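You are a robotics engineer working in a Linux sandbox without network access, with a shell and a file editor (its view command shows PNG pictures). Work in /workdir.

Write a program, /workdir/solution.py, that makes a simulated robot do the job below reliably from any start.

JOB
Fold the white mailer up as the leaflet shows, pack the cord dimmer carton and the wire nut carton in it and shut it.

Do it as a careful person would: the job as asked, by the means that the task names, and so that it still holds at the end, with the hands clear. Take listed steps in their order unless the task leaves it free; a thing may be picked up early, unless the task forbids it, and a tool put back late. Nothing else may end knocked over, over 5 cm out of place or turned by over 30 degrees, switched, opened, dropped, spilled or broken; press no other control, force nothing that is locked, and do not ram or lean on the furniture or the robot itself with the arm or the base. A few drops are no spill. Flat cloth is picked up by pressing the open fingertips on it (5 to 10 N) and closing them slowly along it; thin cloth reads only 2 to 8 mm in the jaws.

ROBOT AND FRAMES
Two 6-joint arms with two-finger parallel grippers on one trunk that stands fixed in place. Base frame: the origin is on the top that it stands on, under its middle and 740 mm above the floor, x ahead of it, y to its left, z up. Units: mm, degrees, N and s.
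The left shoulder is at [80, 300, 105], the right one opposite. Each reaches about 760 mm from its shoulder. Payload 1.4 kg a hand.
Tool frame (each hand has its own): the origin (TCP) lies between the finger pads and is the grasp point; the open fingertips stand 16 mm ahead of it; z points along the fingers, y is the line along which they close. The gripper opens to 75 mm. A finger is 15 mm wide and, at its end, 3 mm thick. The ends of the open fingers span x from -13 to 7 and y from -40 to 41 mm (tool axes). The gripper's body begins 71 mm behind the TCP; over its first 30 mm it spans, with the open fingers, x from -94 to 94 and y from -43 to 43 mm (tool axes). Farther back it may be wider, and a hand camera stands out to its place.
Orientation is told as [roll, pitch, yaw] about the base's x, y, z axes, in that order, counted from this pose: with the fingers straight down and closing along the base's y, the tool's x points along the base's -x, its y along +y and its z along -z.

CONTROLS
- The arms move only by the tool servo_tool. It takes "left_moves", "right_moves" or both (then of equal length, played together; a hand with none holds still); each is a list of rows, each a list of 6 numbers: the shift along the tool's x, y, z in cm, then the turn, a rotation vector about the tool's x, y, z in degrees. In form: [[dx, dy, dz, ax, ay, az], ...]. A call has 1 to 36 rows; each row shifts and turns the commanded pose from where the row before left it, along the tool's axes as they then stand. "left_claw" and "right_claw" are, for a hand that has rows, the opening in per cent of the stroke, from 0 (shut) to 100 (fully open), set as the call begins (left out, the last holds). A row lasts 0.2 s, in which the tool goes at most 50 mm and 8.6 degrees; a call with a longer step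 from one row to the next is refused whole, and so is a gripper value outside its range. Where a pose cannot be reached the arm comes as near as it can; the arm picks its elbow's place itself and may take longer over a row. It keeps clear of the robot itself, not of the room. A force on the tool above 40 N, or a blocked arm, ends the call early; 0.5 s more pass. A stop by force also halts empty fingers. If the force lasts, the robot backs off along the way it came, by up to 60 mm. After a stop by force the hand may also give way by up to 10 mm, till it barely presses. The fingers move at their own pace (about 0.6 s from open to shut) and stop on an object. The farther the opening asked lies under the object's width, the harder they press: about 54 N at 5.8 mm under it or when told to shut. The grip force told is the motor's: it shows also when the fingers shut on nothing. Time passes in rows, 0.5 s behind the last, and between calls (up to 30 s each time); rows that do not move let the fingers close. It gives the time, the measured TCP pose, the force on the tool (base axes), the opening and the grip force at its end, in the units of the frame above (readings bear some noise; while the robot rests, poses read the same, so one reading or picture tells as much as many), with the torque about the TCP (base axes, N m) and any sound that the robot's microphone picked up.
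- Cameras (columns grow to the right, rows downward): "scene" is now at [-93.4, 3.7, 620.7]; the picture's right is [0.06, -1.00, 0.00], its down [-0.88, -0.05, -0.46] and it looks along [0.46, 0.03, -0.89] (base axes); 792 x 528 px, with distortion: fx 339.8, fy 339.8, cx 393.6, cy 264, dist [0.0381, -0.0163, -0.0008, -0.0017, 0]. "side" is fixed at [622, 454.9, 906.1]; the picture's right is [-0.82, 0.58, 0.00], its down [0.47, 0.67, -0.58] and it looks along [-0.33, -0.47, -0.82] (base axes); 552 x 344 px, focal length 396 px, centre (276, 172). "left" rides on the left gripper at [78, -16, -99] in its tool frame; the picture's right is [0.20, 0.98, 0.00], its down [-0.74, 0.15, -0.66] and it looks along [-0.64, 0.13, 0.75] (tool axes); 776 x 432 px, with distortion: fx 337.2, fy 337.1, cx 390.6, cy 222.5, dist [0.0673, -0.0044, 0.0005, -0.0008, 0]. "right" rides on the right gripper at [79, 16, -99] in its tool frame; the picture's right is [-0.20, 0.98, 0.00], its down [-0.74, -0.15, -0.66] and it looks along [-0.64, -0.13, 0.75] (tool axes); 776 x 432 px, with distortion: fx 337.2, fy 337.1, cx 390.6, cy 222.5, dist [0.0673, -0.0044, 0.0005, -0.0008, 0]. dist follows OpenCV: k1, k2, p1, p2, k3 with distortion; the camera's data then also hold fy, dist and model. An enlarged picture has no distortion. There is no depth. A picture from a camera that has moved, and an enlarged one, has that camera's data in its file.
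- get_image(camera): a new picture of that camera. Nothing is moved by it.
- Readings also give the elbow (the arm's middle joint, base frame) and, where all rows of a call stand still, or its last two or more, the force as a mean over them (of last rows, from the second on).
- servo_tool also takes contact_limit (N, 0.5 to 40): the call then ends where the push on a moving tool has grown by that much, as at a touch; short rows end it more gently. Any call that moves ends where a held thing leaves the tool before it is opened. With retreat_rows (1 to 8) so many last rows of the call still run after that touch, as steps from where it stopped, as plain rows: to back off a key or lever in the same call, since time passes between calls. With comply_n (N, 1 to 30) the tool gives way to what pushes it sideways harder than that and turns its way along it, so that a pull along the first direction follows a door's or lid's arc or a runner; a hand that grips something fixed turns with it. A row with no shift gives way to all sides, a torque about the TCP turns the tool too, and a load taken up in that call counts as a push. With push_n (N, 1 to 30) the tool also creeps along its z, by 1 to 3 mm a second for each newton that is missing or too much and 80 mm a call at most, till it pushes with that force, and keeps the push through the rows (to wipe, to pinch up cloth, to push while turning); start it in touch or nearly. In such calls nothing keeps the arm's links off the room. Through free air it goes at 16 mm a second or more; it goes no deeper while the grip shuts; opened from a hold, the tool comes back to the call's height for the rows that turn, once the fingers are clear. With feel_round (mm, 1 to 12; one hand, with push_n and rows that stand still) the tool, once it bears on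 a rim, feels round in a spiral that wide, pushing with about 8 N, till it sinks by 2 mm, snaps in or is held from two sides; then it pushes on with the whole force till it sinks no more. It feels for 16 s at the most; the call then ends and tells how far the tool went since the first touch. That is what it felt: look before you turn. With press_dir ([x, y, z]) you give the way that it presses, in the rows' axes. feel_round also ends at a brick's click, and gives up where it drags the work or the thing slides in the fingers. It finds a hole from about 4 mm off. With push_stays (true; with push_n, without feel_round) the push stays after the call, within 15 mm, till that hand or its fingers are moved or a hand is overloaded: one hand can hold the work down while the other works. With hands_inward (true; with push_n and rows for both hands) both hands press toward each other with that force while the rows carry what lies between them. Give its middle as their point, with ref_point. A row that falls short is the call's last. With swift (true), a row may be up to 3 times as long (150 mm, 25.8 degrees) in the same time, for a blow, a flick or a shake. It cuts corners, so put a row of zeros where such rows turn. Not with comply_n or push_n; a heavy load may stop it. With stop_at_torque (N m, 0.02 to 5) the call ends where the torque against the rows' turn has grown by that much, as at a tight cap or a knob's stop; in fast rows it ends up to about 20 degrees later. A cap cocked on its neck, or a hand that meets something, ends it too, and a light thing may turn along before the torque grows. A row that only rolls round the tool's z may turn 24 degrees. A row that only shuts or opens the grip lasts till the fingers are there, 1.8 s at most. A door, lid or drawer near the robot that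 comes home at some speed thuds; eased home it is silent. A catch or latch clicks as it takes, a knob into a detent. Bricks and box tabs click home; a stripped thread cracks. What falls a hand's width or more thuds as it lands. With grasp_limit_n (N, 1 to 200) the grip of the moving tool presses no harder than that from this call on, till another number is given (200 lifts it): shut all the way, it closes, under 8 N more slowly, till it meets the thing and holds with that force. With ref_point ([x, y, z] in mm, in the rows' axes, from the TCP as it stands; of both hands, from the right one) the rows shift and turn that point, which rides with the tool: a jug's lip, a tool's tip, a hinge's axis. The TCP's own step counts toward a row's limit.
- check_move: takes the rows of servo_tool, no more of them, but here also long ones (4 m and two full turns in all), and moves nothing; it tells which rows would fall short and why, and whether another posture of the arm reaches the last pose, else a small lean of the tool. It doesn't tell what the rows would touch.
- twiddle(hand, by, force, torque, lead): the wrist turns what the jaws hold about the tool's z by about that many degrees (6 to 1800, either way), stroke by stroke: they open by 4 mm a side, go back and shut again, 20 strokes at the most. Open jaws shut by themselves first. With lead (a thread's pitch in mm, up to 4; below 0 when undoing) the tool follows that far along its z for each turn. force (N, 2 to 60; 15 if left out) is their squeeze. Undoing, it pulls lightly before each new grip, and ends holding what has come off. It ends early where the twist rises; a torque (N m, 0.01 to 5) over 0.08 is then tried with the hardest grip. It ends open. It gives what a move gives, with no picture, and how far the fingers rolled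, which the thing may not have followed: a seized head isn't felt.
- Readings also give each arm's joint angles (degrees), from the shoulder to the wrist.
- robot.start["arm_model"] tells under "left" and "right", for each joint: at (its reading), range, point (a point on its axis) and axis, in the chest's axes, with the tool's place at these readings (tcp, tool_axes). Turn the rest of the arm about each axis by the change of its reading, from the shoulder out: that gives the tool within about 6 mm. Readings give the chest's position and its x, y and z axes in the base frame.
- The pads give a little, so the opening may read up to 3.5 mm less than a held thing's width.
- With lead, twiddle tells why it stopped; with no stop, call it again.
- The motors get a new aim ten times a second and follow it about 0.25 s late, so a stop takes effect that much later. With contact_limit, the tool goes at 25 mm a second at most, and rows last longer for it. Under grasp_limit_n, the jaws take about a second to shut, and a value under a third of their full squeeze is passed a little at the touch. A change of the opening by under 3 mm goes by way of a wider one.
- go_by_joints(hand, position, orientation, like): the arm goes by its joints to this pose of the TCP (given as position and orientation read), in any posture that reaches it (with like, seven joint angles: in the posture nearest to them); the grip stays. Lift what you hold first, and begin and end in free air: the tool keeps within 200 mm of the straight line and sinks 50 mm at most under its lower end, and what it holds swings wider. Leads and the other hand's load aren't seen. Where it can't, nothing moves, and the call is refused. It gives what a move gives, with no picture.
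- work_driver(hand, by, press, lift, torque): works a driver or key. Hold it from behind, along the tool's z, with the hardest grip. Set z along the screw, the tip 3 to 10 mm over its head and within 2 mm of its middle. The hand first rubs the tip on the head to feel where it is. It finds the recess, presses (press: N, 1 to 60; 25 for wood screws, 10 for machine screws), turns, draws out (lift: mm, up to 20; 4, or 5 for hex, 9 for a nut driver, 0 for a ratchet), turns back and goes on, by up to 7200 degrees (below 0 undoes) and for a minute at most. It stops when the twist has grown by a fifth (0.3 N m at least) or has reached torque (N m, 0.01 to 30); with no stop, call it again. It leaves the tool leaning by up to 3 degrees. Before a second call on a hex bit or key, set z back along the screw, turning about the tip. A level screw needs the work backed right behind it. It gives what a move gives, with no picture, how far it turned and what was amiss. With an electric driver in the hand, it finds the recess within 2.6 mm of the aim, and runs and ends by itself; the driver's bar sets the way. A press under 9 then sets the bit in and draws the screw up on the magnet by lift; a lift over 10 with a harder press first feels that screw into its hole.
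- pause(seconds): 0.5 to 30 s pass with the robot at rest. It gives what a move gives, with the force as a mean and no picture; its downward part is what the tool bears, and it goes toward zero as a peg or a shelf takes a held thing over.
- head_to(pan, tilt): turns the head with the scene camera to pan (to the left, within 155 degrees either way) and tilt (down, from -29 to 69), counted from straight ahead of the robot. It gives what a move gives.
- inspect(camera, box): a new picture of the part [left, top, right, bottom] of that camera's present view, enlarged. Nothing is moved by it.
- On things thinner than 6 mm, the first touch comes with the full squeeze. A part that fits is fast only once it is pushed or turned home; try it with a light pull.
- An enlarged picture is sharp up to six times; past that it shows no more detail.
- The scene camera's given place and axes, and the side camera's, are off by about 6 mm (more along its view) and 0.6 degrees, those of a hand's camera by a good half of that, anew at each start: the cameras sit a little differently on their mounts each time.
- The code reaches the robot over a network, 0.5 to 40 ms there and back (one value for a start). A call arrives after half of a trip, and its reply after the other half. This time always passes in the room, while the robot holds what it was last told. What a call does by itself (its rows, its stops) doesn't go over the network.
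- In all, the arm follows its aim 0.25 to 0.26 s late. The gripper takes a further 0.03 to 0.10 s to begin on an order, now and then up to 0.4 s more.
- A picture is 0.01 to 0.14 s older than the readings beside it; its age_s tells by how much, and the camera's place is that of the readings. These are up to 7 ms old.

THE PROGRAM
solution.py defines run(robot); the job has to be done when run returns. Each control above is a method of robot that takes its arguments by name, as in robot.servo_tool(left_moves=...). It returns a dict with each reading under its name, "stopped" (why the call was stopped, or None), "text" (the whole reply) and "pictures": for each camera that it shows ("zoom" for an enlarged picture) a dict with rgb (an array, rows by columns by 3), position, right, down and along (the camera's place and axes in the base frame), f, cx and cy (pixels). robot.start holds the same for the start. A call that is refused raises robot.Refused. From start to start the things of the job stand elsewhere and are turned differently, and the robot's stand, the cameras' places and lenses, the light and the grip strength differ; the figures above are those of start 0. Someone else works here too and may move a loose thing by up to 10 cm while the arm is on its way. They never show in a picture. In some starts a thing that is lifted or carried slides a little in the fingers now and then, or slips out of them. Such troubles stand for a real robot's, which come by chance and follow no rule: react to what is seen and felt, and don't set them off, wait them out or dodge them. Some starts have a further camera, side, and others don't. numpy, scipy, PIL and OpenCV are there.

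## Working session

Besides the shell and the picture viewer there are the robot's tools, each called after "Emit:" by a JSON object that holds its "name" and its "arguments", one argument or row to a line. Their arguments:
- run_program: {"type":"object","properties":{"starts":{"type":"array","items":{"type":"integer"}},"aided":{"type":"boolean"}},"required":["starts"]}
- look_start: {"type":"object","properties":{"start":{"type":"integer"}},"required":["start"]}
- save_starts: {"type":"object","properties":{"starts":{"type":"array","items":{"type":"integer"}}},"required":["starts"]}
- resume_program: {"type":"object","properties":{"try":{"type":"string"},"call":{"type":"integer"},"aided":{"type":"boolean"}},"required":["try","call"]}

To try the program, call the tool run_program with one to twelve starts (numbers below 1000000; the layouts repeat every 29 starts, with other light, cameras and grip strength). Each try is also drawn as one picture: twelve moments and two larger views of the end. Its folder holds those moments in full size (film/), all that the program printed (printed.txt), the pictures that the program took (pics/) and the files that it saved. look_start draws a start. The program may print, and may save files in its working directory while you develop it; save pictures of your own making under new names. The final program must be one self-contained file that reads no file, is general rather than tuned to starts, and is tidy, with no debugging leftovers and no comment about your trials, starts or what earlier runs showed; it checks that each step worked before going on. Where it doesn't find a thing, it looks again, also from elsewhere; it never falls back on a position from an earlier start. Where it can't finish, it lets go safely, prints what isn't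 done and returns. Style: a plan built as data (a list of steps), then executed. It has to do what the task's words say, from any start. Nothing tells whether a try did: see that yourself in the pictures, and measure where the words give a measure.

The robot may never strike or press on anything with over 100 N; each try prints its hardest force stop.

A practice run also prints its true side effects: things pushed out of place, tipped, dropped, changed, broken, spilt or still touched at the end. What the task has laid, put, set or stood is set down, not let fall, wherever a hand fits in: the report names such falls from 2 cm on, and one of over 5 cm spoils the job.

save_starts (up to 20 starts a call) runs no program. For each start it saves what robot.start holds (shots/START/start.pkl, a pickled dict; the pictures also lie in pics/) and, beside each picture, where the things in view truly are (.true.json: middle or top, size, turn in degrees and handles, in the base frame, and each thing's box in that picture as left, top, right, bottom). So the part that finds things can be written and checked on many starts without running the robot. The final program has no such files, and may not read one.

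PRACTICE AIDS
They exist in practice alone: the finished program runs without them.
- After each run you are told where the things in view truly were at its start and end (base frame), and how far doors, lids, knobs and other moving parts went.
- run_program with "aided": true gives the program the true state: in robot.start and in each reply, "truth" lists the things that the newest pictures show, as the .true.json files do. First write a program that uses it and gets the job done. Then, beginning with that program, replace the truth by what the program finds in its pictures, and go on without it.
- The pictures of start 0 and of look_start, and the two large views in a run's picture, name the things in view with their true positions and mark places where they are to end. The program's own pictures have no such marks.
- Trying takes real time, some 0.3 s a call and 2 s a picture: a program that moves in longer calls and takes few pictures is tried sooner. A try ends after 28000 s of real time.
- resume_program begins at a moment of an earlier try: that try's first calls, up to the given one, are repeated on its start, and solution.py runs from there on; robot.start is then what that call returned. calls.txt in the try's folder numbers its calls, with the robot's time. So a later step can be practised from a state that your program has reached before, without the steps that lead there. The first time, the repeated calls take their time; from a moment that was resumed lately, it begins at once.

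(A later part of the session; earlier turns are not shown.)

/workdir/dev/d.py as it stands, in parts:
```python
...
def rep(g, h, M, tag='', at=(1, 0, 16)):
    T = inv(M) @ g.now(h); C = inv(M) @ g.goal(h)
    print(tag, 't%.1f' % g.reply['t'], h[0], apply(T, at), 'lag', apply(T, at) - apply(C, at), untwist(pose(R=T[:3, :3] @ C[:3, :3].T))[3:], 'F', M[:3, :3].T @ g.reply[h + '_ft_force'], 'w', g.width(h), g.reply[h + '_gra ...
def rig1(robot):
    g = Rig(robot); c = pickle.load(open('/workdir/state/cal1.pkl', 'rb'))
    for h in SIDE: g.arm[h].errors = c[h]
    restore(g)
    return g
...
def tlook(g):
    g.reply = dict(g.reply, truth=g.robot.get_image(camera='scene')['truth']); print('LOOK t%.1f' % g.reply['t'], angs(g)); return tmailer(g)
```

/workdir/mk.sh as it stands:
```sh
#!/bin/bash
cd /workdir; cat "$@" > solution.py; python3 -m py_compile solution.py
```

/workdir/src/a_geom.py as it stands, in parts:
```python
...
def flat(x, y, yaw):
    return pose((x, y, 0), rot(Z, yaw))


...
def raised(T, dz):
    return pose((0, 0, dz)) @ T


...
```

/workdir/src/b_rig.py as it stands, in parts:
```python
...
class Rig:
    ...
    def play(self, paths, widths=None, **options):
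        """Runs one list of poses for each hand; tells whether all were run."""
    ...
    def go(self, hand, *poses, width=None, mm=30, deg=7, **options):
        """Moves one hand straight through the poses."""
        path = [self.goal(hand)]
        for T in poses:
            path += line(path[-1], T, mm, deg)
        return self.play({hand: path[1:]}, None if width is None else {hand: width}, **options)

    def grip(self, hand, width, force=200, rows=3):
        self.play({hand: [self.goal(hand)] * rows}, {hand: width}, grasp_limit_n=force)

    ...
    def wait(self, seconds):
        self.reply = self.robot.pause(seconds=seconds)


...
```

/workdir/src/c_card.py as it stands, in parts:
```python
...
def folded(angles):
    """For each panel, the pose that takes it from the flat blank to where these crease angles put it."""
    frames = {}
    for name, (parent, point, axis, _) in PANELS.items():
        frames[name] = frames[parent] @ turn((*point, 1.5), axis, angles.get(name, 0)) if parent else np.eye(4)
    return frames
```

```bash
cd /workdir && cat dev/d.py dev/g1.py dev/sim.py
```

```text
import pickle, json
np.set_printoptions(precision=1, suppress=True, linewidth=170)
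def thing(g, n):
    for t in g.reply.get('truth') or []:
        if t['name'] == n: return t
def tmailer(g):
    t = thing(g, 'white mailer'); return flat(t['centre'][0], t['centre'][1], t['yaw'] - 90)
def angs(g):
    t = thing(g, 'white mailer')
    return 'M %s ' % (t and (t['centre'], t['yaw'], t['tilt']),) + ' '.join('%s=%.1f' % (''.join(w[:2] for w in t['name'].split()[2:]), t['now']) for t in g.reply.get('truth') or [] if 'now' in t and abs(t['now']) > 0.7)
def rep(g, h, M, tag='', at=(1, 0, 16)):
    T = inv(M) @ g.now(h); C = inv(M) @ g.goal(h)
    print(tag, 't%.1f' % g.reply['t'], h[0], apply(T, at), 'lag', apply(T, at) - apply(C, at), untwist(pose(R=T[:3, :3] @ C[:3, :3].T))[3:], 'F', M[:3, :3].T @ g.reply[h + '_ft_force'], 'w', g.width(h), g.reply[h + '_grasp_force'], g.reply['stopped'] or '', angs(g))
def rig1(robot):
    g = Rig(robot); c = pickle.load(open('/workdir/state/cal1.pkl', 'rb'))
    for h in SIDE: g.arm[h].errors = c[h]
    restore(g)
    return g
def zoomat(g, P, size=120, cam='scene'):
    c = g.lastcam = getattr(g, 'lastcam', None) or g.robot.get_image(camera=cam)['pictures'][cam]
    d = np.asarray(P, float) - c['position']; u = c['cx'] + c['f'] * (d @ c['right']) / (d @ c['along']); v = c['cy'] + c['f'] * (d @ c['down']) / (d @ c['along'])
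    H, W = c['rgb'].shape[:2]; u = np.clip(u, size / 2, W - size / 2); v = np.clip(v, size / 3, H - size / 3)
    g.robot.inspect(camera=cam, box=[int(u - size / 2), int(v - size / 3), int(u + size / 2), int(v + size / 3)])
_play = Rig.play
def _p(self, *a, **k):
    try: r = _play(self, *a, **k)
    except Trouble:
        print('  TEXT', [l for l in self.reply['text'].split('\n') if 'reach' in l]); raise
    t = [l for l in self.reply['text'].split('\n') if not l.startswith(('t:', 'left_', 'right_', 'chest', 'head', 'truth')) and 'joints allow' not in l]
    t = ' | '.join(t)[:420]
    if t and t != getattr(self, 'lasttext', None): print('  TEXT', t)
    self.lasttext = t
    return r
Rig.play = _p

import glob, os, time
def key(r): return (round(r['t'], 1),) + tuple(np.round(r['left_position'], 0)) + tuple(np.round(r['right_position'], 0))
def restore(g):
    if g.reply['t'] == 0: return
    for f in sorted(glob.glob('/workdir/runs/*/aims.pkl'), reverse=True):
        try: d = pickle.load(open(f, 'rb'))
        except Exception: continue
        for k, v in d.items():
            if abs(k[0] - g.reply['t']) < 3 and np.allclose(k[1:], key(g.reply)[1:], atol=1.1):
                best = min(d, key=lambda k: abs(k[0] - g.reply['t']) + np.abs(np.subtract(k[1:], key(g.reply)[1:])).sum())
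                g.aim = d[best]; print('restored', f, best[0]); return
    print('NOT restored')
_aims = {}; _log = []
_play2 = Rig.play
def _p2(self, *a, **k):
    r = _play2(self, *a, **k); _log.append((dict(self.aim), {n: v for n, v in self.reply.items() if n not in ('pictures', 'text', 'truth')})); pickle.dump(_log, open('log.pkl', 'wb')); _aims[key(self.reply)] = dict(self.aim); pickle.dump(_aims, open('aims.pkl', 'wb')); return r
Rig.play = _p2
_wait = Rig.wait
def _w(self, s):
    _wait(self, s); _aims[key(self.reply)] = dict(self.aim); pickle.dump(_aims, open('aims.pkl', 'wb'))
Rig.wait = _w
def snap(g, P=(280, 0, 60), size=330):
    zoomat(g, P, size)
    try: g.robot.get_image(camera='side')
    except Exception: pass
def tlook(g):
    g.reply = dict(g.reply, truth=g.robot.get_image(camera='scene')['truth']); print('LOOK t%.1f' % g.reply['t'], angs(g)); return tmailer(g)

HOME = {h: tool([340, 340 * s, 110], -X) for h, s in SIDE.items()}
def drag(g, M, goal, depth=3):
    P = {h: tool([0, 118 * s, 3], -X, (0, 0)) for h, s in SIDE.items()}
    g.travel({h: raised(M @ P[h], 60) for h in SIDE}, {h: 30 for h in SIDE})
    g.go_both({h: raised(M @ P[h], -depth) for h in SIDE})
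    path = line(M, goal, 12, 3)
    g.steer({h: [raised(K @ P[h], -depth) for K in path] for h in SIDE}, (1, 1, 0))
    for h in SIDE: rep(g, h, goal, 'dragged')
    g.go_both({h: raised(goal @ P[h], -depth) for h in SIDE})
    g.go_both({h: raised(goal @ P[h], 60) for h in SIDE})
def roll(g, M, top=13, lim=13, d=14):
    h = 'left'
    P = lambda a, w, d, x=44: M @ tool([x, 40, 3 - d], Y, (-a, 0), (1, -w / 2, 16))
    g.travel({h: P(-2.5, 75, -50)}, {h: 75}); g.go(h, P(-2.5, 75, -8), P(-2.5, 75, 0), P(-2.5, 75, d))
    g.grip(h, 45, lim, 1); w = g.width(h); rep(g, h, M, 'closed', (1, -w / 2, 16))
    x = apply(inv(M) @ g.now(h), (1, -w / 2, 16))[0]
    g.go(h, P(top, w, d, x), deg=3); rep(g, h, M, 'roll', (1, -g.width(h) / 2, 16))
    g.wait(5)
    g.go(h, P(top * .5, g.width(h), 12, x), deg=4)
    g.go(h, P(top * .5, 75, 10, x), width=75, grasp_limit_n=200)
    g.go(h, P(top * .4, 75, -2, x), P(0, 75, -50, x))
def front(g, M):
    h, o = 'left', 'right'
    B = M @ placed([-175, -110, 3], leaning(240, 8, 150))
    G = pointing([51.5 + 35, 66, 1.5], toward(30), toward(120))
    W = lambda a: M @ folded({'front': a})['front'] @ G
    R = (inv(M) @ W(40))[:3, :3]
    low = (7, -18, 16) if R[2, 1] > 0 else (7, 18, 16)
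    E = lambda x, z: M @ placed([x, 70, z], R, low)
    g.travel({o: raised(B, 50), h: E(126, 40)}, {o: 10, h: 30})
    g.go_both({o: raised(B, -8), h: E(124, -0.5)}); rep(g, o, M, 'B'); rep(g, h, M, 'A', low)
    g.go(h, E(106, -0.5), mm=5); rep(g, h, M, 'under', low)
    g.go(h, W(40), mm=6); rep(g, h, M, 'in'); snap(g)
    g.grip(h, 0); rep(g, h, M, 'pinch')
    g.play({h: [raised(W(a), -6) for a in np.linspace(45, 142, 16)]}); rep(g, h, M, 'fold'); snap(g)
    g.wait(9); rep(g, h, M, 'held')
    g.play({h: [raised(W(a), -2) for a in np.linspace(136, 84, 9)]}); rep(g, h, M, 'back')
    g.go(o, raised(B, 60))
G = pointing([51.5 + 35, 66, 1.5], toward(30), toward(120))
def level(T): return flat(T[0, 3], T[1, 3], yaw_of(T))
def swing(g, M):
    h, o = 'left', 'right'
    grip = folded({'front': 84})['front'] @ G
    goal = flat(322, -5, -4)
    B = placed([-94, -68, 3], leaning(221, 40, 292))
    g.play({h: [K @ grip for K in line(M, goal, 10, 3)]})
    M = level(g.now(h) @ inv(grip)); print('est', M[:2, 3], yaw_of(M)); rep(g, h, M, 'shifted')
    g.travel({o: raised(M @ B, 60)}, {o: 0}); g.go(o, M @ B); g.go(o, M @ turn(apply(B, (1, 0, -209)), toward(311), -4.5) @ raised(B, -4)); rep(g, o, M, 'B')
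    def S(phi, strut=14):
        K = M @ turn([-51.5, 0, 1.5], -Y, phi) @ pose((-strut, 0, 0))
        return K @ folded({'front': 84 - .45 * phi})['front'] @ G
    g.go(h, S(0), mm=6); rep(g, h, M, 'strut')
    for k in range(0, 100, 26):
        g.play({h: [S(p) for p in np.linspace(k + 5, k + 26, 5)]}); rep(g, h, M, 'swing')
    snap(g); g.wait(9); rep(g, h, M, 'held'); rep(g, o, M, 'B')
    g.play({h: [S(p, 10) for p in np.linspace(98, 62, 8)]})
    g.go(o, M @ B, raised(M @ B, 8), backed(raised(M @ B, 8), 60), pose((0, -150, 0)) @ backed(raised(M @ B, 8), 60))
    g.play({h: [S(p, 0) for p in np.linspace(55, 0, 12)]}); rep(g, h, M, 'down')
    g.go(h, M @ grip, width=30); g.go(h, backed(M @ grip, 70))
def run(robot):
    g = rig1(robot); M = flat(275, -3, 27)
    g.go('right', raised(g.goal('right'), 70))
    swing(g, M); M = tlook(g); snap(g)
for f in ('a_geom','b_rig','c_card'): exec(open('/workdir/src/%s.py'%f).read())
from scipy.spatial import ConvexHull, cKDTree
import itertools
np.set_printoptions(precision=1,suppress=True,linewidth=170)
def box(x0,x1,y0,y1,z0,z1): return np.array(list(itertools.product((x0,x1),(y0,y1),(z0,z1))),float)
def cyl(a,b,r,n=10):
    a,b=np.array(a,float),np.array(b,float); t=unit(b-a); u=unit(np.cross(t,[.3,.5,.81])); v=np.cross(t,u)
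    return np.array([p+r*(np.cos(k)*u+np.sin(k)*v) for p in (a,b) for k in np.arange(n)*2*np.pi/n])
FING=[[(7,16,2),(-4,16,2),(7,-12,7),(-29,-12,7)],[(7,-12,7),(-29,-12,7),(7,-42,17),(-56,-42,17)],[(7,-42,17),(-56,-42,17),(7,-60,26),(-96,-58,26)]]
def parts(h,w):
    P={}
    for s,n in ((1,'f+'),(-1,'f-')):
        for k,F in enumerate(FING): P[n+str(k)]=np.array([(x,s*(w/2+y),z) for x,z,t in F for y in (0,t)],float)
    P['body']=box(-96,7,-43,43,-90,-62); P['wrist']=cyl((-44,0,-90),(-44,0,-195),31)
    cy=-16*SIDE[h]; P['stalk']=cyl((0,0,-105),(80,cy,-108),7,6); P['cam']=cyl((74,cy+1,-95),(94,cy-3,-118),17,8)
    return P
def sample(V,d):
    H=ConvexHull(V); out=[]
    for s in H.simplices:
        a,b,c=V[s]; n=int(max(np.linalg.norm(b-a),np.linalg.norm(c-a),np.linalg.norm(c-b))/d)+1
        out+=[a+(b-a)*i/n+(c-a)*j/n for i in range(n+1) for j in range(n+1-i)]
    out=np.array(out); _,i=np.unique(np.round(out/(d*.8)),axis=0,return_index=True)
    return np.vstack([V,out[i]])
_c={}
def cloud(h,w):
    k=(h,round(w))
    if k not in _c:
        P=parts(h,w); S={n:sample(V,3.5 if n[-1]=='0' else 7) for n,V in P.items()}
        _c[k]=(np.vstack(list(S.values())),np.array([n for n,v in S.items() for _ in v]))
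    return _c[k]
def armpts(h,T):
    F=links(h,joints_for(h,T)); o=[f[:3,3] for f in F]
    return np.vstack([np.linspace(o[1],o[2],10),np.linspace(o[2],o[3],10),np.linspace(o[3],o[4],4),apply(F[3],np.linspace((0,0,74),(-75,0,80),5)),apply(F[3],np.linspace((-40,0,20),(-60,0,-20),2))])
PL={}
for n,(_,_,_,o) in PANELS.items():
    o=np.array(o,float); E=ConvexHull(o).equations; PL[n]=E
def pdist(n,F,P):
    q=apply(inv(F),P); d=(q[:,:2]@PL[n][:,:2].T+PL[n][:,2]).max(1); z=abs(q[:,2]-1.5)-1.5
    return np.where((d>0)&(z>0),np.hypot(d,z),np.maximum(d,z))
def clear(h,T,w,M,ang,skip=(),tips=(),other=None):
    """smallest clearances: dict name->(mm,part). tips: panels that the finger ends may touch"""
    P,N=cloud(h,w); tipm=(P[:,2]>-13); P=apply(T,P); out={}; A=armpts(h,T)
    for n,F in folded(ang).items():
        if n in skip: continue
        d=pdist(n,M@F,P)
        if n in tips: d=d+tipm*50
        i=d.argmin(); out[n]=(d[i],N[i]); da=pdist(n,M@F,A).min()-36
        if da<d[i]: out[n]=(da,'arm')
    z=P[:,2]+tipm*50; i=z.argmin(); out['table']=(z[i],N[i])
    Q=np.vstack([P,A]); r=np.r_[np.zeros(len(P)),np.full(len(A),36)]
    out['mast']=((np.hypot(Q[:,0]+np.maximum(Q[:,2]-60,0)*.15,Q[:,1])-np.where(Q[:,2]<90,50,22)-r).min()-15,'')
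    out['joints']=(Arm(h).margin(T),'')
    if other is not None:
        oh='left' if h=='right' else 'right'; P2=apply(other[0],cloud(oh,other[1])[0][::2]); A2=armpts(oh,other[0])
        t=cKDTree(P2); out['hand']=(min(t.query(P[::3])[0].min(),t.query(A)[0].min()-36,cKDTree(P).query(A2)[0].min()-36,cKDTree(A).query(A2)[0].min()-80)-10,'')
    return out
def worst(c,n=3): return ' '.join('%s:%.0f%s'%(k,v[0],'/'+v[1] if v[1] else '') for k,v in sorted(c.items(),key=lambda kv:kv[1][0])[:n])
def shapes(M,ang,hands):
    S=[]
    for n,F in folded(ang).items():
        o=np.array(PANELS[n][3],float); S.append((apply(M@F,np.vstack([np.c_[o,np.full(len(o),z)] for z in (0,3)])),(235,235,235)))
    for h,(T,w) in hands.items():
        col=(220,130,90) if h=='left' else (90,120,230)
        S+=[(apply(T,V),col) for V in parts(h,w).values()]
        o=[f[:3,3] for f in links(h,joints_for(h,T))]; S+=[(cyl(o[k],o[k+1],28),col) for k in (1,2,3)]; S.append((cyl(*apply(links(h,joints_for(h,T))[3],[(0,0,74),(-95,0,74)]),30),col))
    S.append((cyl((0,0,0),(0,0,60),50),(90,90,90))); S.append((cyl((0,0,60),(-40,0,330),18),(90,90,90)))
    return S
def render(S,az,el,c,sc=1.0,size=(420,340)):
    W,H=size; d=-np.array([np.cos(np.radians(el))*np.cos(np.radians(az)),np.cos(np.radians(el))*np.sin(np.radians(az)),np.sin(np.radians(el))]); r=unit(np.cross(d,Z)); u=np.cross(d,r); R=np.array([r,u,d])
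    img=np.full((H,W,3),(120,160,190),'u1'); zb=np.full((H,W),1e9); yy,xx=np.mgrid[:H,:W]
    for V,col in S:
        q=(V-c)@R.T*sc+[W/2,H/2,0]; Hh=ConvexHull(q)
        for s,e in zip(Hh.simplices,Hh.equations):
            if e[2]>-1e-3: continue
            m=np.zeros((H,W),'u1'); cv2.fillConvexPoly(m,(q[s,:2]*16).astype('i4'),1,shift=4); m=m>0
            z=np.clip(-(e[0]*xx[m]+e[1]*yy[m]+e[3])/e[2],q[s,2].min(),q[s,2].max()); ok=z<zb[m]; i=(yy[m][ok],xx[m][ok]); zb[i]=z[ok]; img[i]=np.array(col)*(0.45+0.55*abs(e[:3]@unit([.4,.6,.7])))
    g=cv2.morphologyEx(np.minimum(zb,2000).astype('f4'),cv2.MORPH_GRADIENT,np.ones((2,2))); img[g>8]=0
    return img
def sheet(scenes,views=((0,5),(90,5),(180,89)),c=(290,0,80),sc=0.8,size=(420,340)):
    cv2.imwrite('/workdir/pics/t.png',np.vstack([np.hstack([render(shapes(*s),a,e,np.array(c),sc,size) for a,e in views]) for s in scenes]))
def frame(point, back, side, at=(1,0,16)):
    z=-unit(back); x=unit(np.asarray(side,float)-z*(z@side)); R=np.column_stack([x,np.cross(z,x),z]); return pose(np.asarray(point,float)-R@at,R)
def scan(h,seq,M,**k):
    """seq: (T,w,ang[,M[,other]])"""
    out={}
    for i,s in enumerate(seq):
        kk=dict(k)
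        if len(s)>4: kk['other']=s[4]
        c=clear(h,s[0],s[1],s[3] if len(s)>3 and s[3] is not None else M,s[2],**kk)
        for n,v in c.items():
            if n not in out or v[0]<out[n][0]: out[n]=(v[0],v[1]+'@%d'%i)
    return out
def marg(h,Ts): return min(Arm(h).margin(T) for T in Ts)
def S(a): return np.sin(np.radians(a))
def C(a): return np.cos(np.radians(a))
def search(f,lo,hi,n=150,seed=0,x0=None):
    """f(x)->dict of clearances; maximise a soft minimum"""
    rng=np.random.default_rng(seed); lo,hi=np.array(lo,float),np.array(hi,float)
    def sc(x):
        c=f(x); v=np.array([a[0] for a in c.values()]); return -4*np.log(np.exp(-np.clip(v,-100,40)/4).sum()),c
    best=(-1e9,None,None)
    for k in range(n):
        if k==0 and x0 is not None: x=np.array(x0,float)
        elif k<n/3 and (x0 is None or k%2): x=rng.uniform(lo,hi)
        else: x=np.clip(best[1]+rng.normal(size=len(lo))*(hi-lo)*rng.choice([.04,.1,.2])*(rng.random(len(lo))<.6),lo,hi)
        s,c=sc(x)
        if s>best[0]: best=(s,x,c)
    print(best[1],worst(best[2],5)); return best[1]
def D(a): return np.array([C(a),S(a),0])
def merge(**k): return {p+'.'+n:v for p,c in k.items() for n,v in c.items()}
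TIP=np.array([(x,y,16) for x in (-4,7) for y in (-2,2)],float)
def axes(az,tilt,spin):
    """tool leaning `tilt` toward azimuth az; x would point to azimuth spin if it stood upright"""
    return rot(D(az+90),tilt)@np.column_stack([D(spin),D(spin-90),-Z])
def poke(point,normal,R):
    P=TIP@R.T; mid=P.mean(0); return pose(np.asarray(point,float)-mid+normal*((mid-P)@normal).max(),R)
```

View /workdir/start0/pics/000_scene.png

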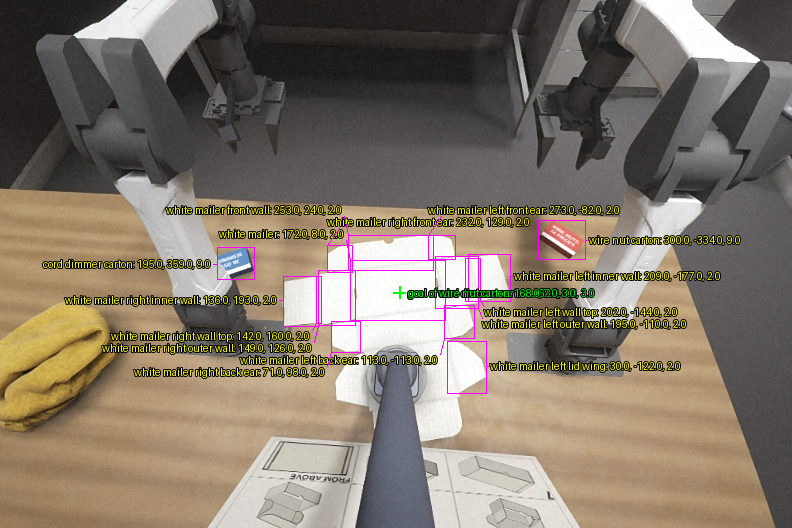

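```bash
cd /workdir && ls runs | tail -5; ls runs/033*/ runs/033*/pics runs/033*/film; tail -12 runs/033*/calls.txt | cut -c1-200; cat runs/033*/printed.txt | cut -c1-250; cat dev/vis0.py dev/e7.py dev/mkcal.py
```

```text
029_start1
030_start1
031_start1
032_start1
033_start1
runs/033_start1/:
aims.pkl
calls.txt
film
film.png
log.pkl
printed.txt
solution.py

runs/033_start1/film:
00_60s.png
01_60s.png
02_67s.png
03_67s.png
04_67s.png
05_72s.png
06_72s.png
07_78s.png
08_78s.png
09_78s.png
10_80s.png
11_80s.png
40 60.4 s pause
41 62.7 s servo_tool
42 63.9 s servo_tool
43 66.6 s servo_tool
44 70.3 s servo_tool
45 71.5 s servo_tool
46 72.2 s servo_tool
47 73.5 s servo_tool
48 75.0 s servo_tool
49 76.5 s servo_tool
50 78.1 s servo_tool
51 79.6 s servo_tool
restored /workdir/runs/030_start1/aims.pkl 62.7
est [315.2 -10.3] -3.1401825069016684
shifted t66.6 l [56.2 66.8 40.5] lag [-6.4 -4.1  4.2] [-1.2  1.7  0.9] F [-3.1  0.7  3.9] w 2.6 56.8  M ([313.0, -8.0, 2.0], 87.0, 0) rifrea=-1.1 frwa=81.8
B t72.2 r [-93.8 -67.1   0.8] lag [11.  10.2 12.6] [ 2.3 -3.6 -0.2] F [-7.1 -4.  18.4] w 0.0 41.5  M ([313.0, -8.0, 2.0], 87.0, 0) rifrea=-1.1 frwa=81.8
strut t73.5 l [49.9 64.  40.9] lag [ 8.8 -2.   4.6] [-0.7 -2.1 -0.4] F [2.7 5.3 9.9] w 2.6 57.2  M ([313.0, -8.0, 2.0], 87.0, 0) rifrea=-1.1 frwa=86.5
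swing t75.0 l [32.3 67.3 75.5] lag [8.8 1.3 0.4] [ 0.7 -1.5  1.1] F [2.7 1.2 0. ] w 2.6 57.6  M ([309.0, -4.0, 19.0], 89.0, 17) lebaea=1.9 rifrea=-1.1 leliwi=1.6 frwa=83.4 bawa=16.3 leouwa=2.1
swing t76.5 l [ -0.3  68.4 107.3] lag [9.8 2.4 3.3] [ 0.3 -2.1  1.5] F [ 2.8 -0.4 -1.1] w 2.6 57.1  M ([297.0, -3.0, 37.0], 90.0, 40) lebaea=1.9 rifrea=-1.1 leliwi=1.4 frwa=75.1 bawa=39.8 leouwa=2.1 lefrea=-1.1
swing t78.1 l [-44.8  69.6 124. ] lag [9.2 3.6 7.4] [-0.4 -2.4  2.3] F [3.1 0.9 1.6] w 2.6 57.3  M ([280.0, 0.0, 48.0], 91.0, 64) lebaea=1.9 rifrea=-1.1 leliwi=1.4 frwa=66.8 bawa=63.4 leouwa=2.1 lefrea=-1.1
swing t79.6 l [-92.   67.1 124.4] lag [ 8.3  1.1 14.6] [-1.2 -3.3  2. ] F [ 2.1 -3.4  3.7] w 2.6 57.0  M ([260.0, 0.0, 53.0], 91.0, 86) lebaea=1.9 rifrea=-1.1 leliwi=1.4 frwa=60.6 leouwa=2.0 bawa=85.9 lefrea=-1.1
Traceback (most recent call last):
  File "solution.py", line 450, in run
    swing(g, M); M = tlook(g); snap(g)
    ~~~~~^^^^^^
  File "solution.py", line 442, in swing
    snap(g); g.wait(9); rep(g, h, M, 'held'); rep(g, o, M, 'B')
    ~~~~^^^
  File "solution.py", line 382, in snap
    zoomat(g, P, size)
    ~~~~~~^^^^^^^^^^^^
  File "solution.py", line 344, in zoomat
    c = g.robot.start['pictures'][cam] if not hasattr(g, 'lastcam') else g.lastcam
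        ~~~~~~~~~~~~~~~~~~~~~~~~~^^^^^
KeyError: 'scene'
from scipy.optimize import least_squares
from scipy.ndimage import map_coordinates
HALF = [(114.6, 11), (114.6, 86.5), None, (112.8, 87), (111.3, 108.3), (97.0, 132.7), (58, 132.7), None, (53.4, 135), (53.4, 152.8), None, (49.4, 153), (46.3, 219.65), (11, 219.65), None,
        (-11, 219.65), (-46.3, 219.65), (-49.4, 153), None, (-53.4, 152.8), (-53.4, 135), None, (-58, 132.7), (-97.0, 132.7), (-111.3, 108.3), (-112.8, 87), None,
        (-160, 131.1), (-189.2, 131.1), (-208, 78.5), None, (-216, 72.7), (-252, 72.7), None, (-271.9, 53), (-271.9, 0), None,
        (10.7, 79.4), (-10.7, 79.4), None, (-10.7, 84), (10.7, 84)]
def outline(step=4.0):
    P, N, I = [], [], []
    for i, (a, c) in enumerate(zip(HALF, HALF[1:])):
        if a is None or c is None: continue
        a, c = np.array(a, float), np.array(c, float); L = np.linalg.norm(c - a); t = (c - a) / L
        for u in np.linspace(2.5, L - 2.5, max(2, int(L / step))):
            for s in (1, -1):
                p = a + t * u; n = np.array([t[1], -t[0]]) * (-1 if abs(a[0]) == 10.7 else 1)
                P.append([p[0], s * p[1], 3]); N.append([n[0], s * n[1], 0]); I.append((i, u / L))
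    return np.array(P), np.array(N), np.array(I)
def cam_pose(c): return pose(c['position'], Rot.from_matrix(np.column_stack([c['right'], c['down'], c['along']])).as_matrix())
def project(c, C, P):
    d = (P - C[:3, 3]) @ C[:3, :3]; z = np.maximum(d[:, 2], 5); x, y = d[:, 0] / z, d[:, 1] / z
    if 'dist' in c:
        k1, k2, p1, p2, k3 = c['dist']; r2 = np.minimum(x * x + y * y, 3.5); g = 1 + k1 * r2 + k2 * r2 ** 2 + k3 * r2 ** 3
        x, y = x * g + 2 * p1 * x * y + p2 * (r2 + 2 * x * x), y * g + p1 * (r2 + 2 * y * y) + 2 * p2 * x * y
    return np.column_stack([c['f'] * x + c['cx'], c.get('fy', c['f']) * y + c['cy']])
def twist(x): return pose(x[:3], Rot.from_rotvec(np.radians(x[3:6])).as_matrix())
def apply(T, P): return P @ T[:3, :3].T + T[:3, 3]
def find_edges(img, uv, n, reach):
    s = np.arange(-reach - 3, reach + 3.01, 0.5)
    pts = uv[:, None] + n[:, None] * s[None, :, None]
    prof = map_coordinates(img, [pts[..., 1], pts[..., 0]], order=1, mode='constant', cval=np.nan)
    g = np.nan_to_num(prof[:, :-4] - prof[:, 4:], nan=0); sc = s[2:-2]
    k = np.argmax((g * np.exp(-0.5 * (sc / (1.2 * reach)) ** 2))[:, 1:-1], 1) + 1; i = np.arange(len(k))
    a, b_, c = g[i, k - 1], g[i, k], g[i, k + 1]
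    off = sc[k] + 0.5 * np.clip(0.5 * (a - c) / np.minimum(a - 2 * b_ + c, -1e-6), -1, 1)
    return uv + n * off[:, None], b_
def fit_blank(c, C, pivot, reaches=(30, 18, 10, 5, 3, 2), mask=None):
    """camera pose in the blank's frame"""
    P, N, I = outline()
    img = cv2.GaussianBlur(c['rgb'][..., 2].astype('f4'), (0, 0), 0.8); img /= np.percentile(img, 97)
    H, W = img.shape; G = pose(pivot, np.eye(3)); x = np.zeros(6)
    at = lambda x: G @ twist(x) @ np.linalg.inv(G) @ C
    for reach in reaches:
        uv = project(c, at(x), P); t = project(c, at(x), P + np.cross([0, 0, 1], N)) - uv; o = project(c, at(x), P + N) - uv
        n = np.column_stack([t[:, 1], -t[:, 0]]); n /= np.linalg.norm(n, axis=1)[:, None] + 1e-9; n *= np.sign((n * o).sum(1))[:, None]
        ok = (uv > 4).all(1) & (uv < [W - 4, H - 4]).all(1) & (apply(np.linalg.inv(at(x)), P)[:, 2] > 20)
        e, g = find_edges(img, uv, n, reach); ok &= g > 0.08
        if mask is not None:
            ij = np.clip(e.round().astype(int), 0, [W - 1, H - 1]); ok &= ~mask[ij[:, 1], ij[:, 0]]
        f = lambda x: np.r_[((project(c, at(x), P[ok]) - e[ok]) * n[ok]).sum(1), x * [.1, .1, .1, .1, .1, .1] * reach / 5]
        r = least_squares(f, x, loss='cauchy', f_scale=reach / 4); x = r.x
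    res = r.fun[:-6]; good = abs(res) < 1.0
    J = r.jac; cov = np.linalg.inv(J.T @ J)
    return at(x), dict(n=good.sum(), rms=np.sqrt(np.mean(res[good] ** 2)), sd=np.sqrt(np.diag(cov)), P=P[ok], e=e[ok], nn=n[ok], res=res, N=N[ok], I=I[ok], idx=np.where(ok)[0])
def hand_points(w=75):
    pts = []
    for s in (-1, 1):
        y = w / 2
        pts += [(7, s*y, 16), (-4, s*y, 16), (7, s*(y+26), -60), (-96, s*(y+26), -58), (-96, s*43, -90), (7, s*43, -90), (94, s*30, -90), (94, s*30, -120)]
    return np.array(pts, float)
def lowest(T, w=75): return (hand_points(w) @ T[2, :3] + T[2, 3]).min()
def jpath(h, A, B):
    q0, q1 = joints_for(h, A), joints_for(h, B)
    for n in range(2, 90):
        p = [chain(h, q0 + (q1 - q0) * s)[-1] for s in np.linspace(0, 1, n)]
        if all(gap(a, c)[0] < 40 and gap(a, c)[1] < 8 for a, c in zip(p, p[1:])): return p[1:]
def run(robot):
    b = Bot(robot); M = b.mailer(); rng = np.random.default_rng(1); out = []
    park = {h: hand(np.eye(4), [300, 420 * SIDE[h], 110], [-1, -0.4 * SIDE[h], 0]) for h in SIDE}
    b.play({h: jpath(h, b.cmd[h], park[h]) for h in SIDE})
    robot.head_to(pan=0, tilt=62)
    p = robot.get_image(camera='scene'); out.append(('scene', b.r, p['pictures']['scene'], p['truth']))
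    p = robot.inspect(camera='scene', box=[240, 140, 580, 400]); out.append(('scene', b.r, p['pictures']['zoom'], p['truth']))
    for h in SIDE:
        s = SIDE[h]; n = 0
        p = robot.inspect(camera=h, box=[260, 120, 540, 240]); out.append((h + 'tips', b.r, p['pictures']['zoom'], None))
        while n < 22:
            a = np.radians(rng.uniform(-100, 100))
            T = hand(M, [rng.uniform(-120, 100), s * rng.uniform(-30, 150), rng.uniform(35, 110)], [np.sin(a), s * np.cos(a), 0], (rng.uniform(-40, 25), s * rng.uniform(-10, 50)))
            if margin(h, T) < 5: continue
            c = T @ [78, 0, -99, 1]; d = T[:3, :3] @ [-0.64, 0, 0.75]
            if d[2] > -0.4: continue
            hit = np.linalg.inv(M) @ np.r_[c[:3] - d * c[2] / d[2], 1]
            if not (-170 < hit[0] < 70 and abs(hit[1]) < 130): continue
            path = jpath(h, b.cmd[h], T)
            if min(lowest(P) for P in path) < 28 or min((hand_points() @ P[0, :3] + P[0, 3]).min() for P in path) < 90: continue
            b.play({h: path + [T]}); n += 1
            p = robot.get_image(camera=h); out.append((h, b.r, p['pictures'][h], None))
        b.go(h, up(b.cmd[h], 0))
        path = jpath(h, b.cmd[h], park[h]); b.play({h: path})
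    pickle.dump(out, open('cal.pkl', 'wb'))
exec(open('/workdir/src/a_geom.py').read())
import pickle
np.set_printoptions(precision=2,suppress=True,linewidth=160)
def cam_pose(c): return pose(c['position'], Rotation.from_matrix(np.column_stack([c['right'], c['down'], c['along']])).as_matrix())
M=flat(296,7.4,5.3); out={}
for run in ('015_start1','015_start30'):
  D=pickle.load(open('runs/%s/fit.pkl'%run,'rb'))
  for h in SIDE:
    data=[(read_pose(r,h),inv(read_pose(r,h))@cam_pose(c),M@C) for hh,r,c,C,i in D if hh==h and i['n']>60]
    a=Arm(h)
    def f(x,full=False):
        a.errors=x.reshape(3,6); o=[]
        for T,mount,C in data:
            Tm=C@inv(mount@twist(a.errors[2])); o.append(untwist(inv(Tm)@a.true(T))*[1,1,1,3,3,3])
        if full: return np.array(o)
        return np.r_[np.ravel(o)*2,x/np.r_[[3]*6,[6]*3,[1]*3,[3]*3,[.3]*3]]
    r=least_squares(f,np.zeros(18),loss='cauchy'); o=f(r.x,True); print(run,h,np.median(abs(o),0),*r.x.reshape(3,6),sep='\n  ')
    if run=='015_start1': out[h]=r.x.reshape(3,6)
pickle.dump(out,open('state/cal1.pkl','wb'))ls: cannot access 'runs/033*/pics': No such file or directory
```

```bash
cd /workdir && cat > dev/t1.py <<'EOF'
def run(robot):
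    g = rig1(robot); M = flat(275, -3, 27); h = 'left'
    W = lambda a: M @ folded({'front': a})['front'] @ G
    for low, hold in ((50, 9), (25, 1), (25, 9)):
        g.play({h: [raised(W(a), -2) for a in np.linspace(78, low, 10)]}); rep(g, h, M, 'open')
        g.wait(hold); rep(g, h, M, 'held')
        g.play({h: [raised(W(a), -2) for a in np.linspace(low + 5, 70, 8)]})
        g.grip(h, 40); g.wait(1); rep(g, h, M, 'free'); tlook(g)
        g.grip(h, 0)
EOF
./mk.sh src/a_geom.py src/b_rig.py src/c_card.py dev/d.py dev/g1.py dev/t1.py
```

```text
(no output)
```

Emit:
{"name": "resume_program", "arguments": {
  "try": "030_start1",
  "call": 41,
  "aided": true
}}

```text
start 1: the program ran to its end; ended at 112 s after 21 calls; force stops 0; side effects: pm box front is still touched; pm box left dust is still touched; picture: runs/034_start1/film.png
truly, at the start (base frame, mm): white mailer middle [296.0, 7.0, 2.0], turned 95.0 degrees; cord dimmer carton middle [250.0, 429.0, 9.0], turned 46.0 degrees; white mailer inside top [292.0, 7.0, 3.0], turned 95.0 degrees; wire nut carton middle [250.0, -322.0, 9.0], turned -56.0 degrees; white mailer left inner wall middle [314.0, -181.0, 2.0], turned to -0.0 degrees (shut 90.0, open 0.0); white mailer left wall top middle [311.0, -147.0, 2.0], turned to -0.0 degrees (shut 90.0, open 0.0); yellow t-shirt middle [50.0, 578.0, 35.0], its own corners (two of the hem, then the upper outer ends) [[77.0, 536.0, 1.0], [40.0, 576.0, 1.0], [77.0, 691.0, 1.0], [86.0, 608.0, 1.0]], the middle of its top edge [71.0, 610.0, 58.0], 16% lying open; white mailer left front ear middle [388.0, -92.0, 2.0], turned to -0.0 degrees (shut 90.0, open 0.0); white mailer left outer wall middle [308.0, -112.0, 2.0], turned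 to -0.0 degrees (shut 90.0, open 0.0); white mailer left back ear middle [225.0, -108.0, 2.0], turned to 0.0 degrees (shut 90.0, open 0.0); white mailer right inner wall middle [278.0, 195.0, 2.0], turned to -0.0 degrees (shut 90.0, open 0.0); white mailer front wall middle [378.0, 15.0, 2.0], turned to 0.0 degrees (shut 90.0, open 0.0); white mailer left lid wing middle [142.0, -108.0, 2.0], turned to 0.0 degrees (shut 90.0, open 0.0); white mailer right wall top middle [281.0, 161.0, 2.0], turned to -0.0 degrees (shut 90.0, open 0.0); white mailer back wall middle [213.0, -1.0, 2.0], turned to -0.0 degrees (shut 90.0, open 0.0); white mailer right outer wall middle [285.0, 127.0, 2.0], turned to -0.0 degrees (shut 90.0, open 0.0)
truly, at the end (base frame, mm): white mailer middle [275.0, -3.0, 2.0], turned 116.0 degrees; cord dimmer carton middle [250.0, 429.0, 9.0], turned 46.0 degrees; white mailer inside top [271.0, -5.0, 3.0], turned 116.0 degrees; wire nut carton middle [250.0, -322.0, 9.0], turned -56.0 degrees; white mailer left lid wing middle [172.0, -166.0, 1.0], turned to -0.2 degrees (shut 90.0, open 0.0); white mailer right front ear middle [283.0, 121.0, 30.0], turned to -1.0 degrees (shut 90.0, open 0.0); white mailer front wall middle [331.0, 24.0, 31.0], turned to 69.2 degrees (shut 90.0, open 0.0); white mailer left back ear middle [250.0, -136.0, 2.0], turned to 0.1 degrees (shut 90.0, open 0.0); white mailer right outer wall middle [222.0, 104.0, 2.0], turned to 0.0 degrees (shut 90.0, open 0.0); white mailer lid middle [128.0, -76.0, 2.0], turned to -0.0 degrees (shut 90.0, open 0.0); white mailer right wall top middle [206.0, 135.0, 2.0], turned to 0.5 degrees (shut 90.0, open 0.0); white mailer tuck flap middle [58.0, -111.0, 2.0], turned to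 0.1 degrees (shut 90.0, open 0.0); white mailer back wall middle [200.0, -40.0, 2.0], turned to 0.2 degrees (shut 90.0, open 0.0); white mailer right inner wall middle [191.0, 166.0, 2.0], turned to -0.0 degrees (shut 90.0, open 0.0); white mailer right back ear middle [154.0, 57.0, 2.0], turned to 0.1 degrees (shut 90.0, open 0.0); white mailer left outer wall middle [328.0, -111.0, 2.0], turned to 0.1 degrees (shut 90.0, open 0.0)
truly, parts that move: white mailer left inner wall turns from 90 (shut) to 0 (open) degrees: -0 at the start, -0 to -0 on the way, -0 at the end; white mailer left wall top turns from 90 (shut) to 0 (open) degrees: -0 at the start, -0 to 0.3 on the way, 0.2 at the end; white mailer left front ear turns from 90 (shut) to 0 (open) degrees: -0 at the start, -0 to -0 on the way, -0 at the end; white mailer left outer wall turns from 90 (shut) to 0 (open) degrees: -0 at the start, -0 to 0.1 on the way, 0.1 at the end; white mailer left back ear turns from 90 (shut) to 0 (open) degrees: 0 at the start, 0 to 0.1 on the way, 0.1 at the end; white mailer right inner wall turns from 90 (shut) to 0 (open) degrees: -0 at the start, -0 to -0 on the way, -0 at the end; white mailer front wall turns from 90 (shut) to 0 (open) degrees: 0 at the start, 0 to 85 on the way, 69.2 at the end; white mailer left lid wing turns from 90 (shut) to 0 (open) degrees: 0 at the start, -0.2 to 0 on the way, -0.2 at the end
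restored /workdir/runs/030_start1/aims.pkl 62.7
open t65.3 l [78.3 58.7 31.8] lag [ 4.3 -7.3  5.5] [-2.  -0.2  0.4] F [3.6 2.3 6.7] w 2.6 56.9  M ([278.0, -5.0, 2.0], 116.0, 0) rifrea=-1.1 frwa=50.7
held t74.8 l [78.4 58.7 31.8] lag [ 4.4 -7.3  5.5] [-2.  -0.2  0.4] F [4.8 2.4 7.7] w 2.6 56.6  M ([278.0, -5.0, 2.0], 116.0, 0) rifrea=-1.1 frwa=50.7
free t80.6 l [68.2 58.  39.1] lag [ 4.7 -8.   6.8] [-2.6 -0.5 -0.5] F [ 0.6  0.1 -0.1] w 39.6 0.1  M ([278.0, -5.0, 2.0], 116.0, 0) rifrea=-1.1 frwa=70.4
LOOK t80.6 M ([278.0, -5.0, 2.0], 116.0, 0) rifrea=-1.1 frwa=70.4
open t84.5 l [88.1 59.7 19.2] lag [ 4.9 -6.3  4.9] [-1.3  0.2  2. ] F [7.1 5.3 5.2] w 2.6 57.1  M ([277.0, -4.0, 2.0], 116.0, 0) rifrea=-1.1 frwa=25.4
held t86.0 l [88.1 59.8 19.3] lag [ 4.9 -6.2  5. ] [-1.3  0.2  1.9] F [6.1 3.2 4.5] w 2.6 56.9  M ([277.0, -4.0, 2.0], 116.0, 0) rifrea=-1.1 frwa=25.4
free t91.8 l [67.4 59.3 38.8] lag [ 3.9 -6.7  6.4] [-2.4 -0.1 -0.2] F [-0.3  0.5  0. ] w 39.6 0.0  M ([277.0, -4.0, 2.0], 116.0, 0) rifrea=-1.0 frwa=66.4
LOOK t91.8 M ([277.0, -4.0, 2.0], 116.0, 0) rifrea=-1.0 frwa=66.4
open t95.6 l [86.6 60.9 19.1] lag [ 3.4 -5.1  4.8] [-1.   0.2  1.7] F [4.8 3.7 2.9] w 2.4 57.0  M ([276.0, -3.0, 2.0], 116.0, 0) rifrea=-1.0 frwa=25.3
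held t105.1 l [86.4 61.  19.1] lag [ 3.2 -5.   4.8] [-0.9  0.2  1.7] F [7.4 3.4 5.2] w 2.4 56.9  M ([275.0, -4.0, 2.0], 116.0, 0) rifrea=-1.0 frwa=25.3
free t110.9 l [65.5 61.  38.6] lag [ 2.  -5.   6.2] [-1.7 -0.  -0.2] F [ 0.4  0.1 -0.3] w 39.6 0.1  M ([275.0, -3.0, 2.0], 116.0, 0) rifrea=-1.0 frwa=62.5
LOOK t110.9 M ([275.0, -3.0, 2.0], 116.0, 0) rifrea=-1.0 frwa=62.5
```

```bash
cd /workdir && cat > dev/t1.py <<'EOF'
def run(robot):
    g = rig1(robot); M = flat(275, -3, 27); h = 'left'
    W = lambda a: M @ folded({'front': a})['front'] @ G
    def free(a):
        g.go(h, W(a)); g.grip(h, 70)
        for t in (0.5, 3, 10, 20): g.wait(t); tlook(g)
        g.grip(h, 0)
    free(75)
    g.play({h: [raised(W(a), -2) for a in np.linspace(72, 25, 10)]}); rep(g, h, M, 'open'); g.wait(9)
    g.play({h: [raised(W(a), -2) for a in np.linspace(30, 60, 6)]})
    free(62)
    g.play({h: [raised(W(a), -6) for a in np.linspace(66, 125, 10)]}); rep(g, h, M, 'fold')
    g.play({h: [raised(W(a), -2) for a in np.linspace(120, 78, 8)]})
    free(75)
EOF
./mk.sh src/a_geom.py src/b_rig.py src/c_card.py dev/d.py dev/g1.py dev/t1.py
```

```text
(no output)
```

Emit:
{"name": "resume_program", "arguments": {
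  "try": "030_start1",
  "call": 41,
  "aided": true
}}

```text
start 1: the program ran to its end; ended at 202 s after 38 calls; force stops 0; side effects: pm box front is still touched; pm box left dust is still touched; picture: runs/035_start1/film.png
truly, at the start (base frame, mm): white mailer middle [296.0, 7.0, 2.0], turned 95.0 degrees; cord dimmer carton middle [250.0, 429.0, 9.0], turned 46.0 degrees; white mailer inside top [292.0, 7.0, 3.0], turned 95.0 degrees; wire nut carton middle [250.0, -322.0, 9.0], turned -56.0 degrees; white mailer left inner wall middle [314.0, -181.0, 2.0], turned to -0.0 degrees (shut 90.0, open 0.0); white mailer left wall top middle [311.0, -147.0, 2.0], turned to -0.0 degrees (shut 90.0, open 0.0); yellow t-shirt middle [50.0, 578.0, 35.0], its own corners (two of the hem, then the upper outer ends) [[77.0, 536.0, 1.0], [40.0, 576.0, 1.0], [77.0, 691.0, 1.0], [86.0, 608.0, 1.0]], the middle of its top edge [71.0, 610.0, 58.0], 16% lying open; white mailer left front ear middle [388.0, -92.0, 2.0], turned to -0.0 degrees (shut 90.0, open 0.0); white mailer left outer wall middle [308.0, -112.0, 2.0], turned to -0.0 degrees (shut 90.0, open 0.0); white mailer left back ear middle [225.0, -108.0, 2.0], turned to 0.0 degrees (shut 90.0, open 0.0); white mailer right inner wall middle [278.0, 195.0, 2.0], turned to -0.0 degrees (shut 90.0, open 0.0); white mailer front wall middle [378.0, 15.0, 2.0], turned to 0.0 degrees (shut 90.0, open 0.0); white mailer left lid wing middle [142.0, -108.0, 2.0], turned to 0.0 degrees (shut 90.0, open 0.0); white mailer right wall top middle [281.0, 161.0, 2.0], turned to -0.0 degrees (shut 90.0, open 0.0); white mailer back wall middle [213.0, -1.0, 2.0], turned to -0.0 degrees (shut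 90.0, open 0.0); white mailer right outer wall middle [285.0, 127.0, 2.0], turned to -0.0 degrees (shut 90.0, open 0.0)
truly, at the end (base frame, mm): white mailer middle [277.0, -4.0, 2.0], turned 115.0 degrees; cord dimmer carton middle [250.0, 429.0, 9.0], turned 46.0 degrees; white mailer inside top [274.0, -5.0, 3.0], turned 115.0 degrees; wire nut carton middle [250.0, -322.0, 9.0], turned -56.0 degrees; white mailer left lid wing middle [172.0, -164.0, 1.0], turned to -0.2 degrees (shut 90.0, open 0.0); white mailer right front ear middle [285.0, 119.0, 31.0], turned to -0.9 degrees (shut 90.0, open 0.0); white mailer front wall middle [331.0, 22.0, 32.0], turned to 75.3 degrees (shut 90.0, open 0.0); white mailer left back ear middle [250.0, -136.0, 2.0], turned to 0.0 degrees (shut 90.0, open 0.0); white mailer right outer wall middle [226.0, 105.0, 2.0], turned to 0.0 degrees (shut 90.0, open 0.0); white mailer lid middle [129.0, -74.0, 2.0], turned to -0.0 degrees (shut 90.0, open 0.0); white mailer right wall top middle [211.0, 136.0, 2.0], turned to 0.4 degrees (shut 90.0, open 0.0); white mailer tuck flap middle [59.0, -108.0, 2.0], turned to 0.1 degrees (shut 90.0, open 0.0); white mailer right inner wall middle [196.0, 167.0, 2.0], turned to -0.0 degrees (shut 90.0, open 0.0); white mailer back wall middle [202.0, -39.0, 2.0], turned to 0.3 degrees (shut 90.0, open 0.0); white mailer right back ear middle [158.0, 59.0, 2.0], turned to 0.1 degrees (shut 90.0, open 0.0); white mailer left outer wall middle [329.0, -112.0, 2.0], turned to 0.0 degrees (shut 90.0, open 0.0)
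truly, parts that move: white mailer left inner wall turns from 90 (shut) to 0 (open) degrees: -0 at the start, -0 to -0 on the way, -0 at the end; white mailer left wall top turns from 90 (shut) to 0 (open) degrees: -0 at the start, -0 to 0.2 on the way, 0.2 at the end; white mailer left front ear turns from 90 (shut) to 0 (open) degrees: -0 at the start, -0 to -0 on the way, -0 at the end; white mailer left outer wall turns from 90 (shut) to 0 (open) degrees: -0 at the start, -0 to -0 on the way, 0 at the end; white mailer left back ear turns from 90 (shut) to 0 (open) degrees: 0 at the start, 0 to 0.1 on the way, 0 at the end; white mailer right inner wall turns from 90 (shut) to 0 (open) degrees: -0 at the start, -0 to -0 on the way, -0 at the end; white mailer front wall turns from 90 (shut) to 0 (open) degrees: 0 at the start, 0 to 126.4 on the way, 75.3 at the end; white mailer left lid wing turns from 90 (shut) to 0 (open) degrees: 0 at the start, -0.2 to 0 on the way, -0.2 at the end
restored /workdir/runs/030_start1/aims.pkl 62.7
LOOK t66.7 M ([278.0, -5.0, 2.0], 116.0, 0) rifrea=-1.1 frwa=76.2
LOOK t70.2 M ([278.0, -4.0, 2.0], 116.0, 0) rifrea=-1.1 frwa=76.2
LOOK t80.8 M ([278.0, -4.0, 2.0], 116.0, 0) rifrea=-1.1 frwa=76.2
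LOOK t101.3 M ([278.0, -4.0, 2.0], 116.0, 0) rifrea=-1.0 frwa=76.2
open t105.6 l [87.9 60.1 19. ] lag [ 4.7 -5.9  4.7] [-1.3  0.4  1.8] F [7.4 1.8 4.7] w 2.4 57.0  M ([277.0, -4.0, 2.0], 116.0, 0) rifrea=-1.0 frwa=25.3
LOOK t120.9 M ([276.0, -3.0, 2.0], 116.0, 0) rifrea=-1.0 frwa=62.1
LOOK t124.4 M ([276.0, -3.0, 2.0], 116.0, 0) rifrea=-1.0 frwa=62.0
LOOK t134.9 M ([276.0, -3.0, 2.0], 116.0, 0) rifrea=-1.0 frwa=62.0
LOOK t155.5 M ([276.0, -3.0, 2.0], 116.0, 0) rifrea=-1.0 frwa=62.0
fold t159.5 l [32.7 60.6 32.2] lag [ 1.2 -5.4  8.1] [-0.9 -1.5 -1. ] F [-6.   2.1 11.6] w 2.6 56.8  M ([278.0, -4.0, 2.0], 115.0, 0) rifrea=-1.0 frwa=126.4
LOOK t165.7 M ([278.0, -4.0, 2.0], 115.0, 0) rifrea=-1.0 frwa=63.8
LOOK t169.3 M ([278.0, -4.0, 2.0], 115.0, 0) rifrea=-1.0 frwa=63.8
LOOK t179.8 M ([277.0, -4.0, 2.0], 115.0, 0) rifrea=-1.0 frwa=63.8
LOOK t200.3 M ([277.0, -4.0, 2.0], 115.0, 0) rifrea=-0.9 frwa=63.7
```

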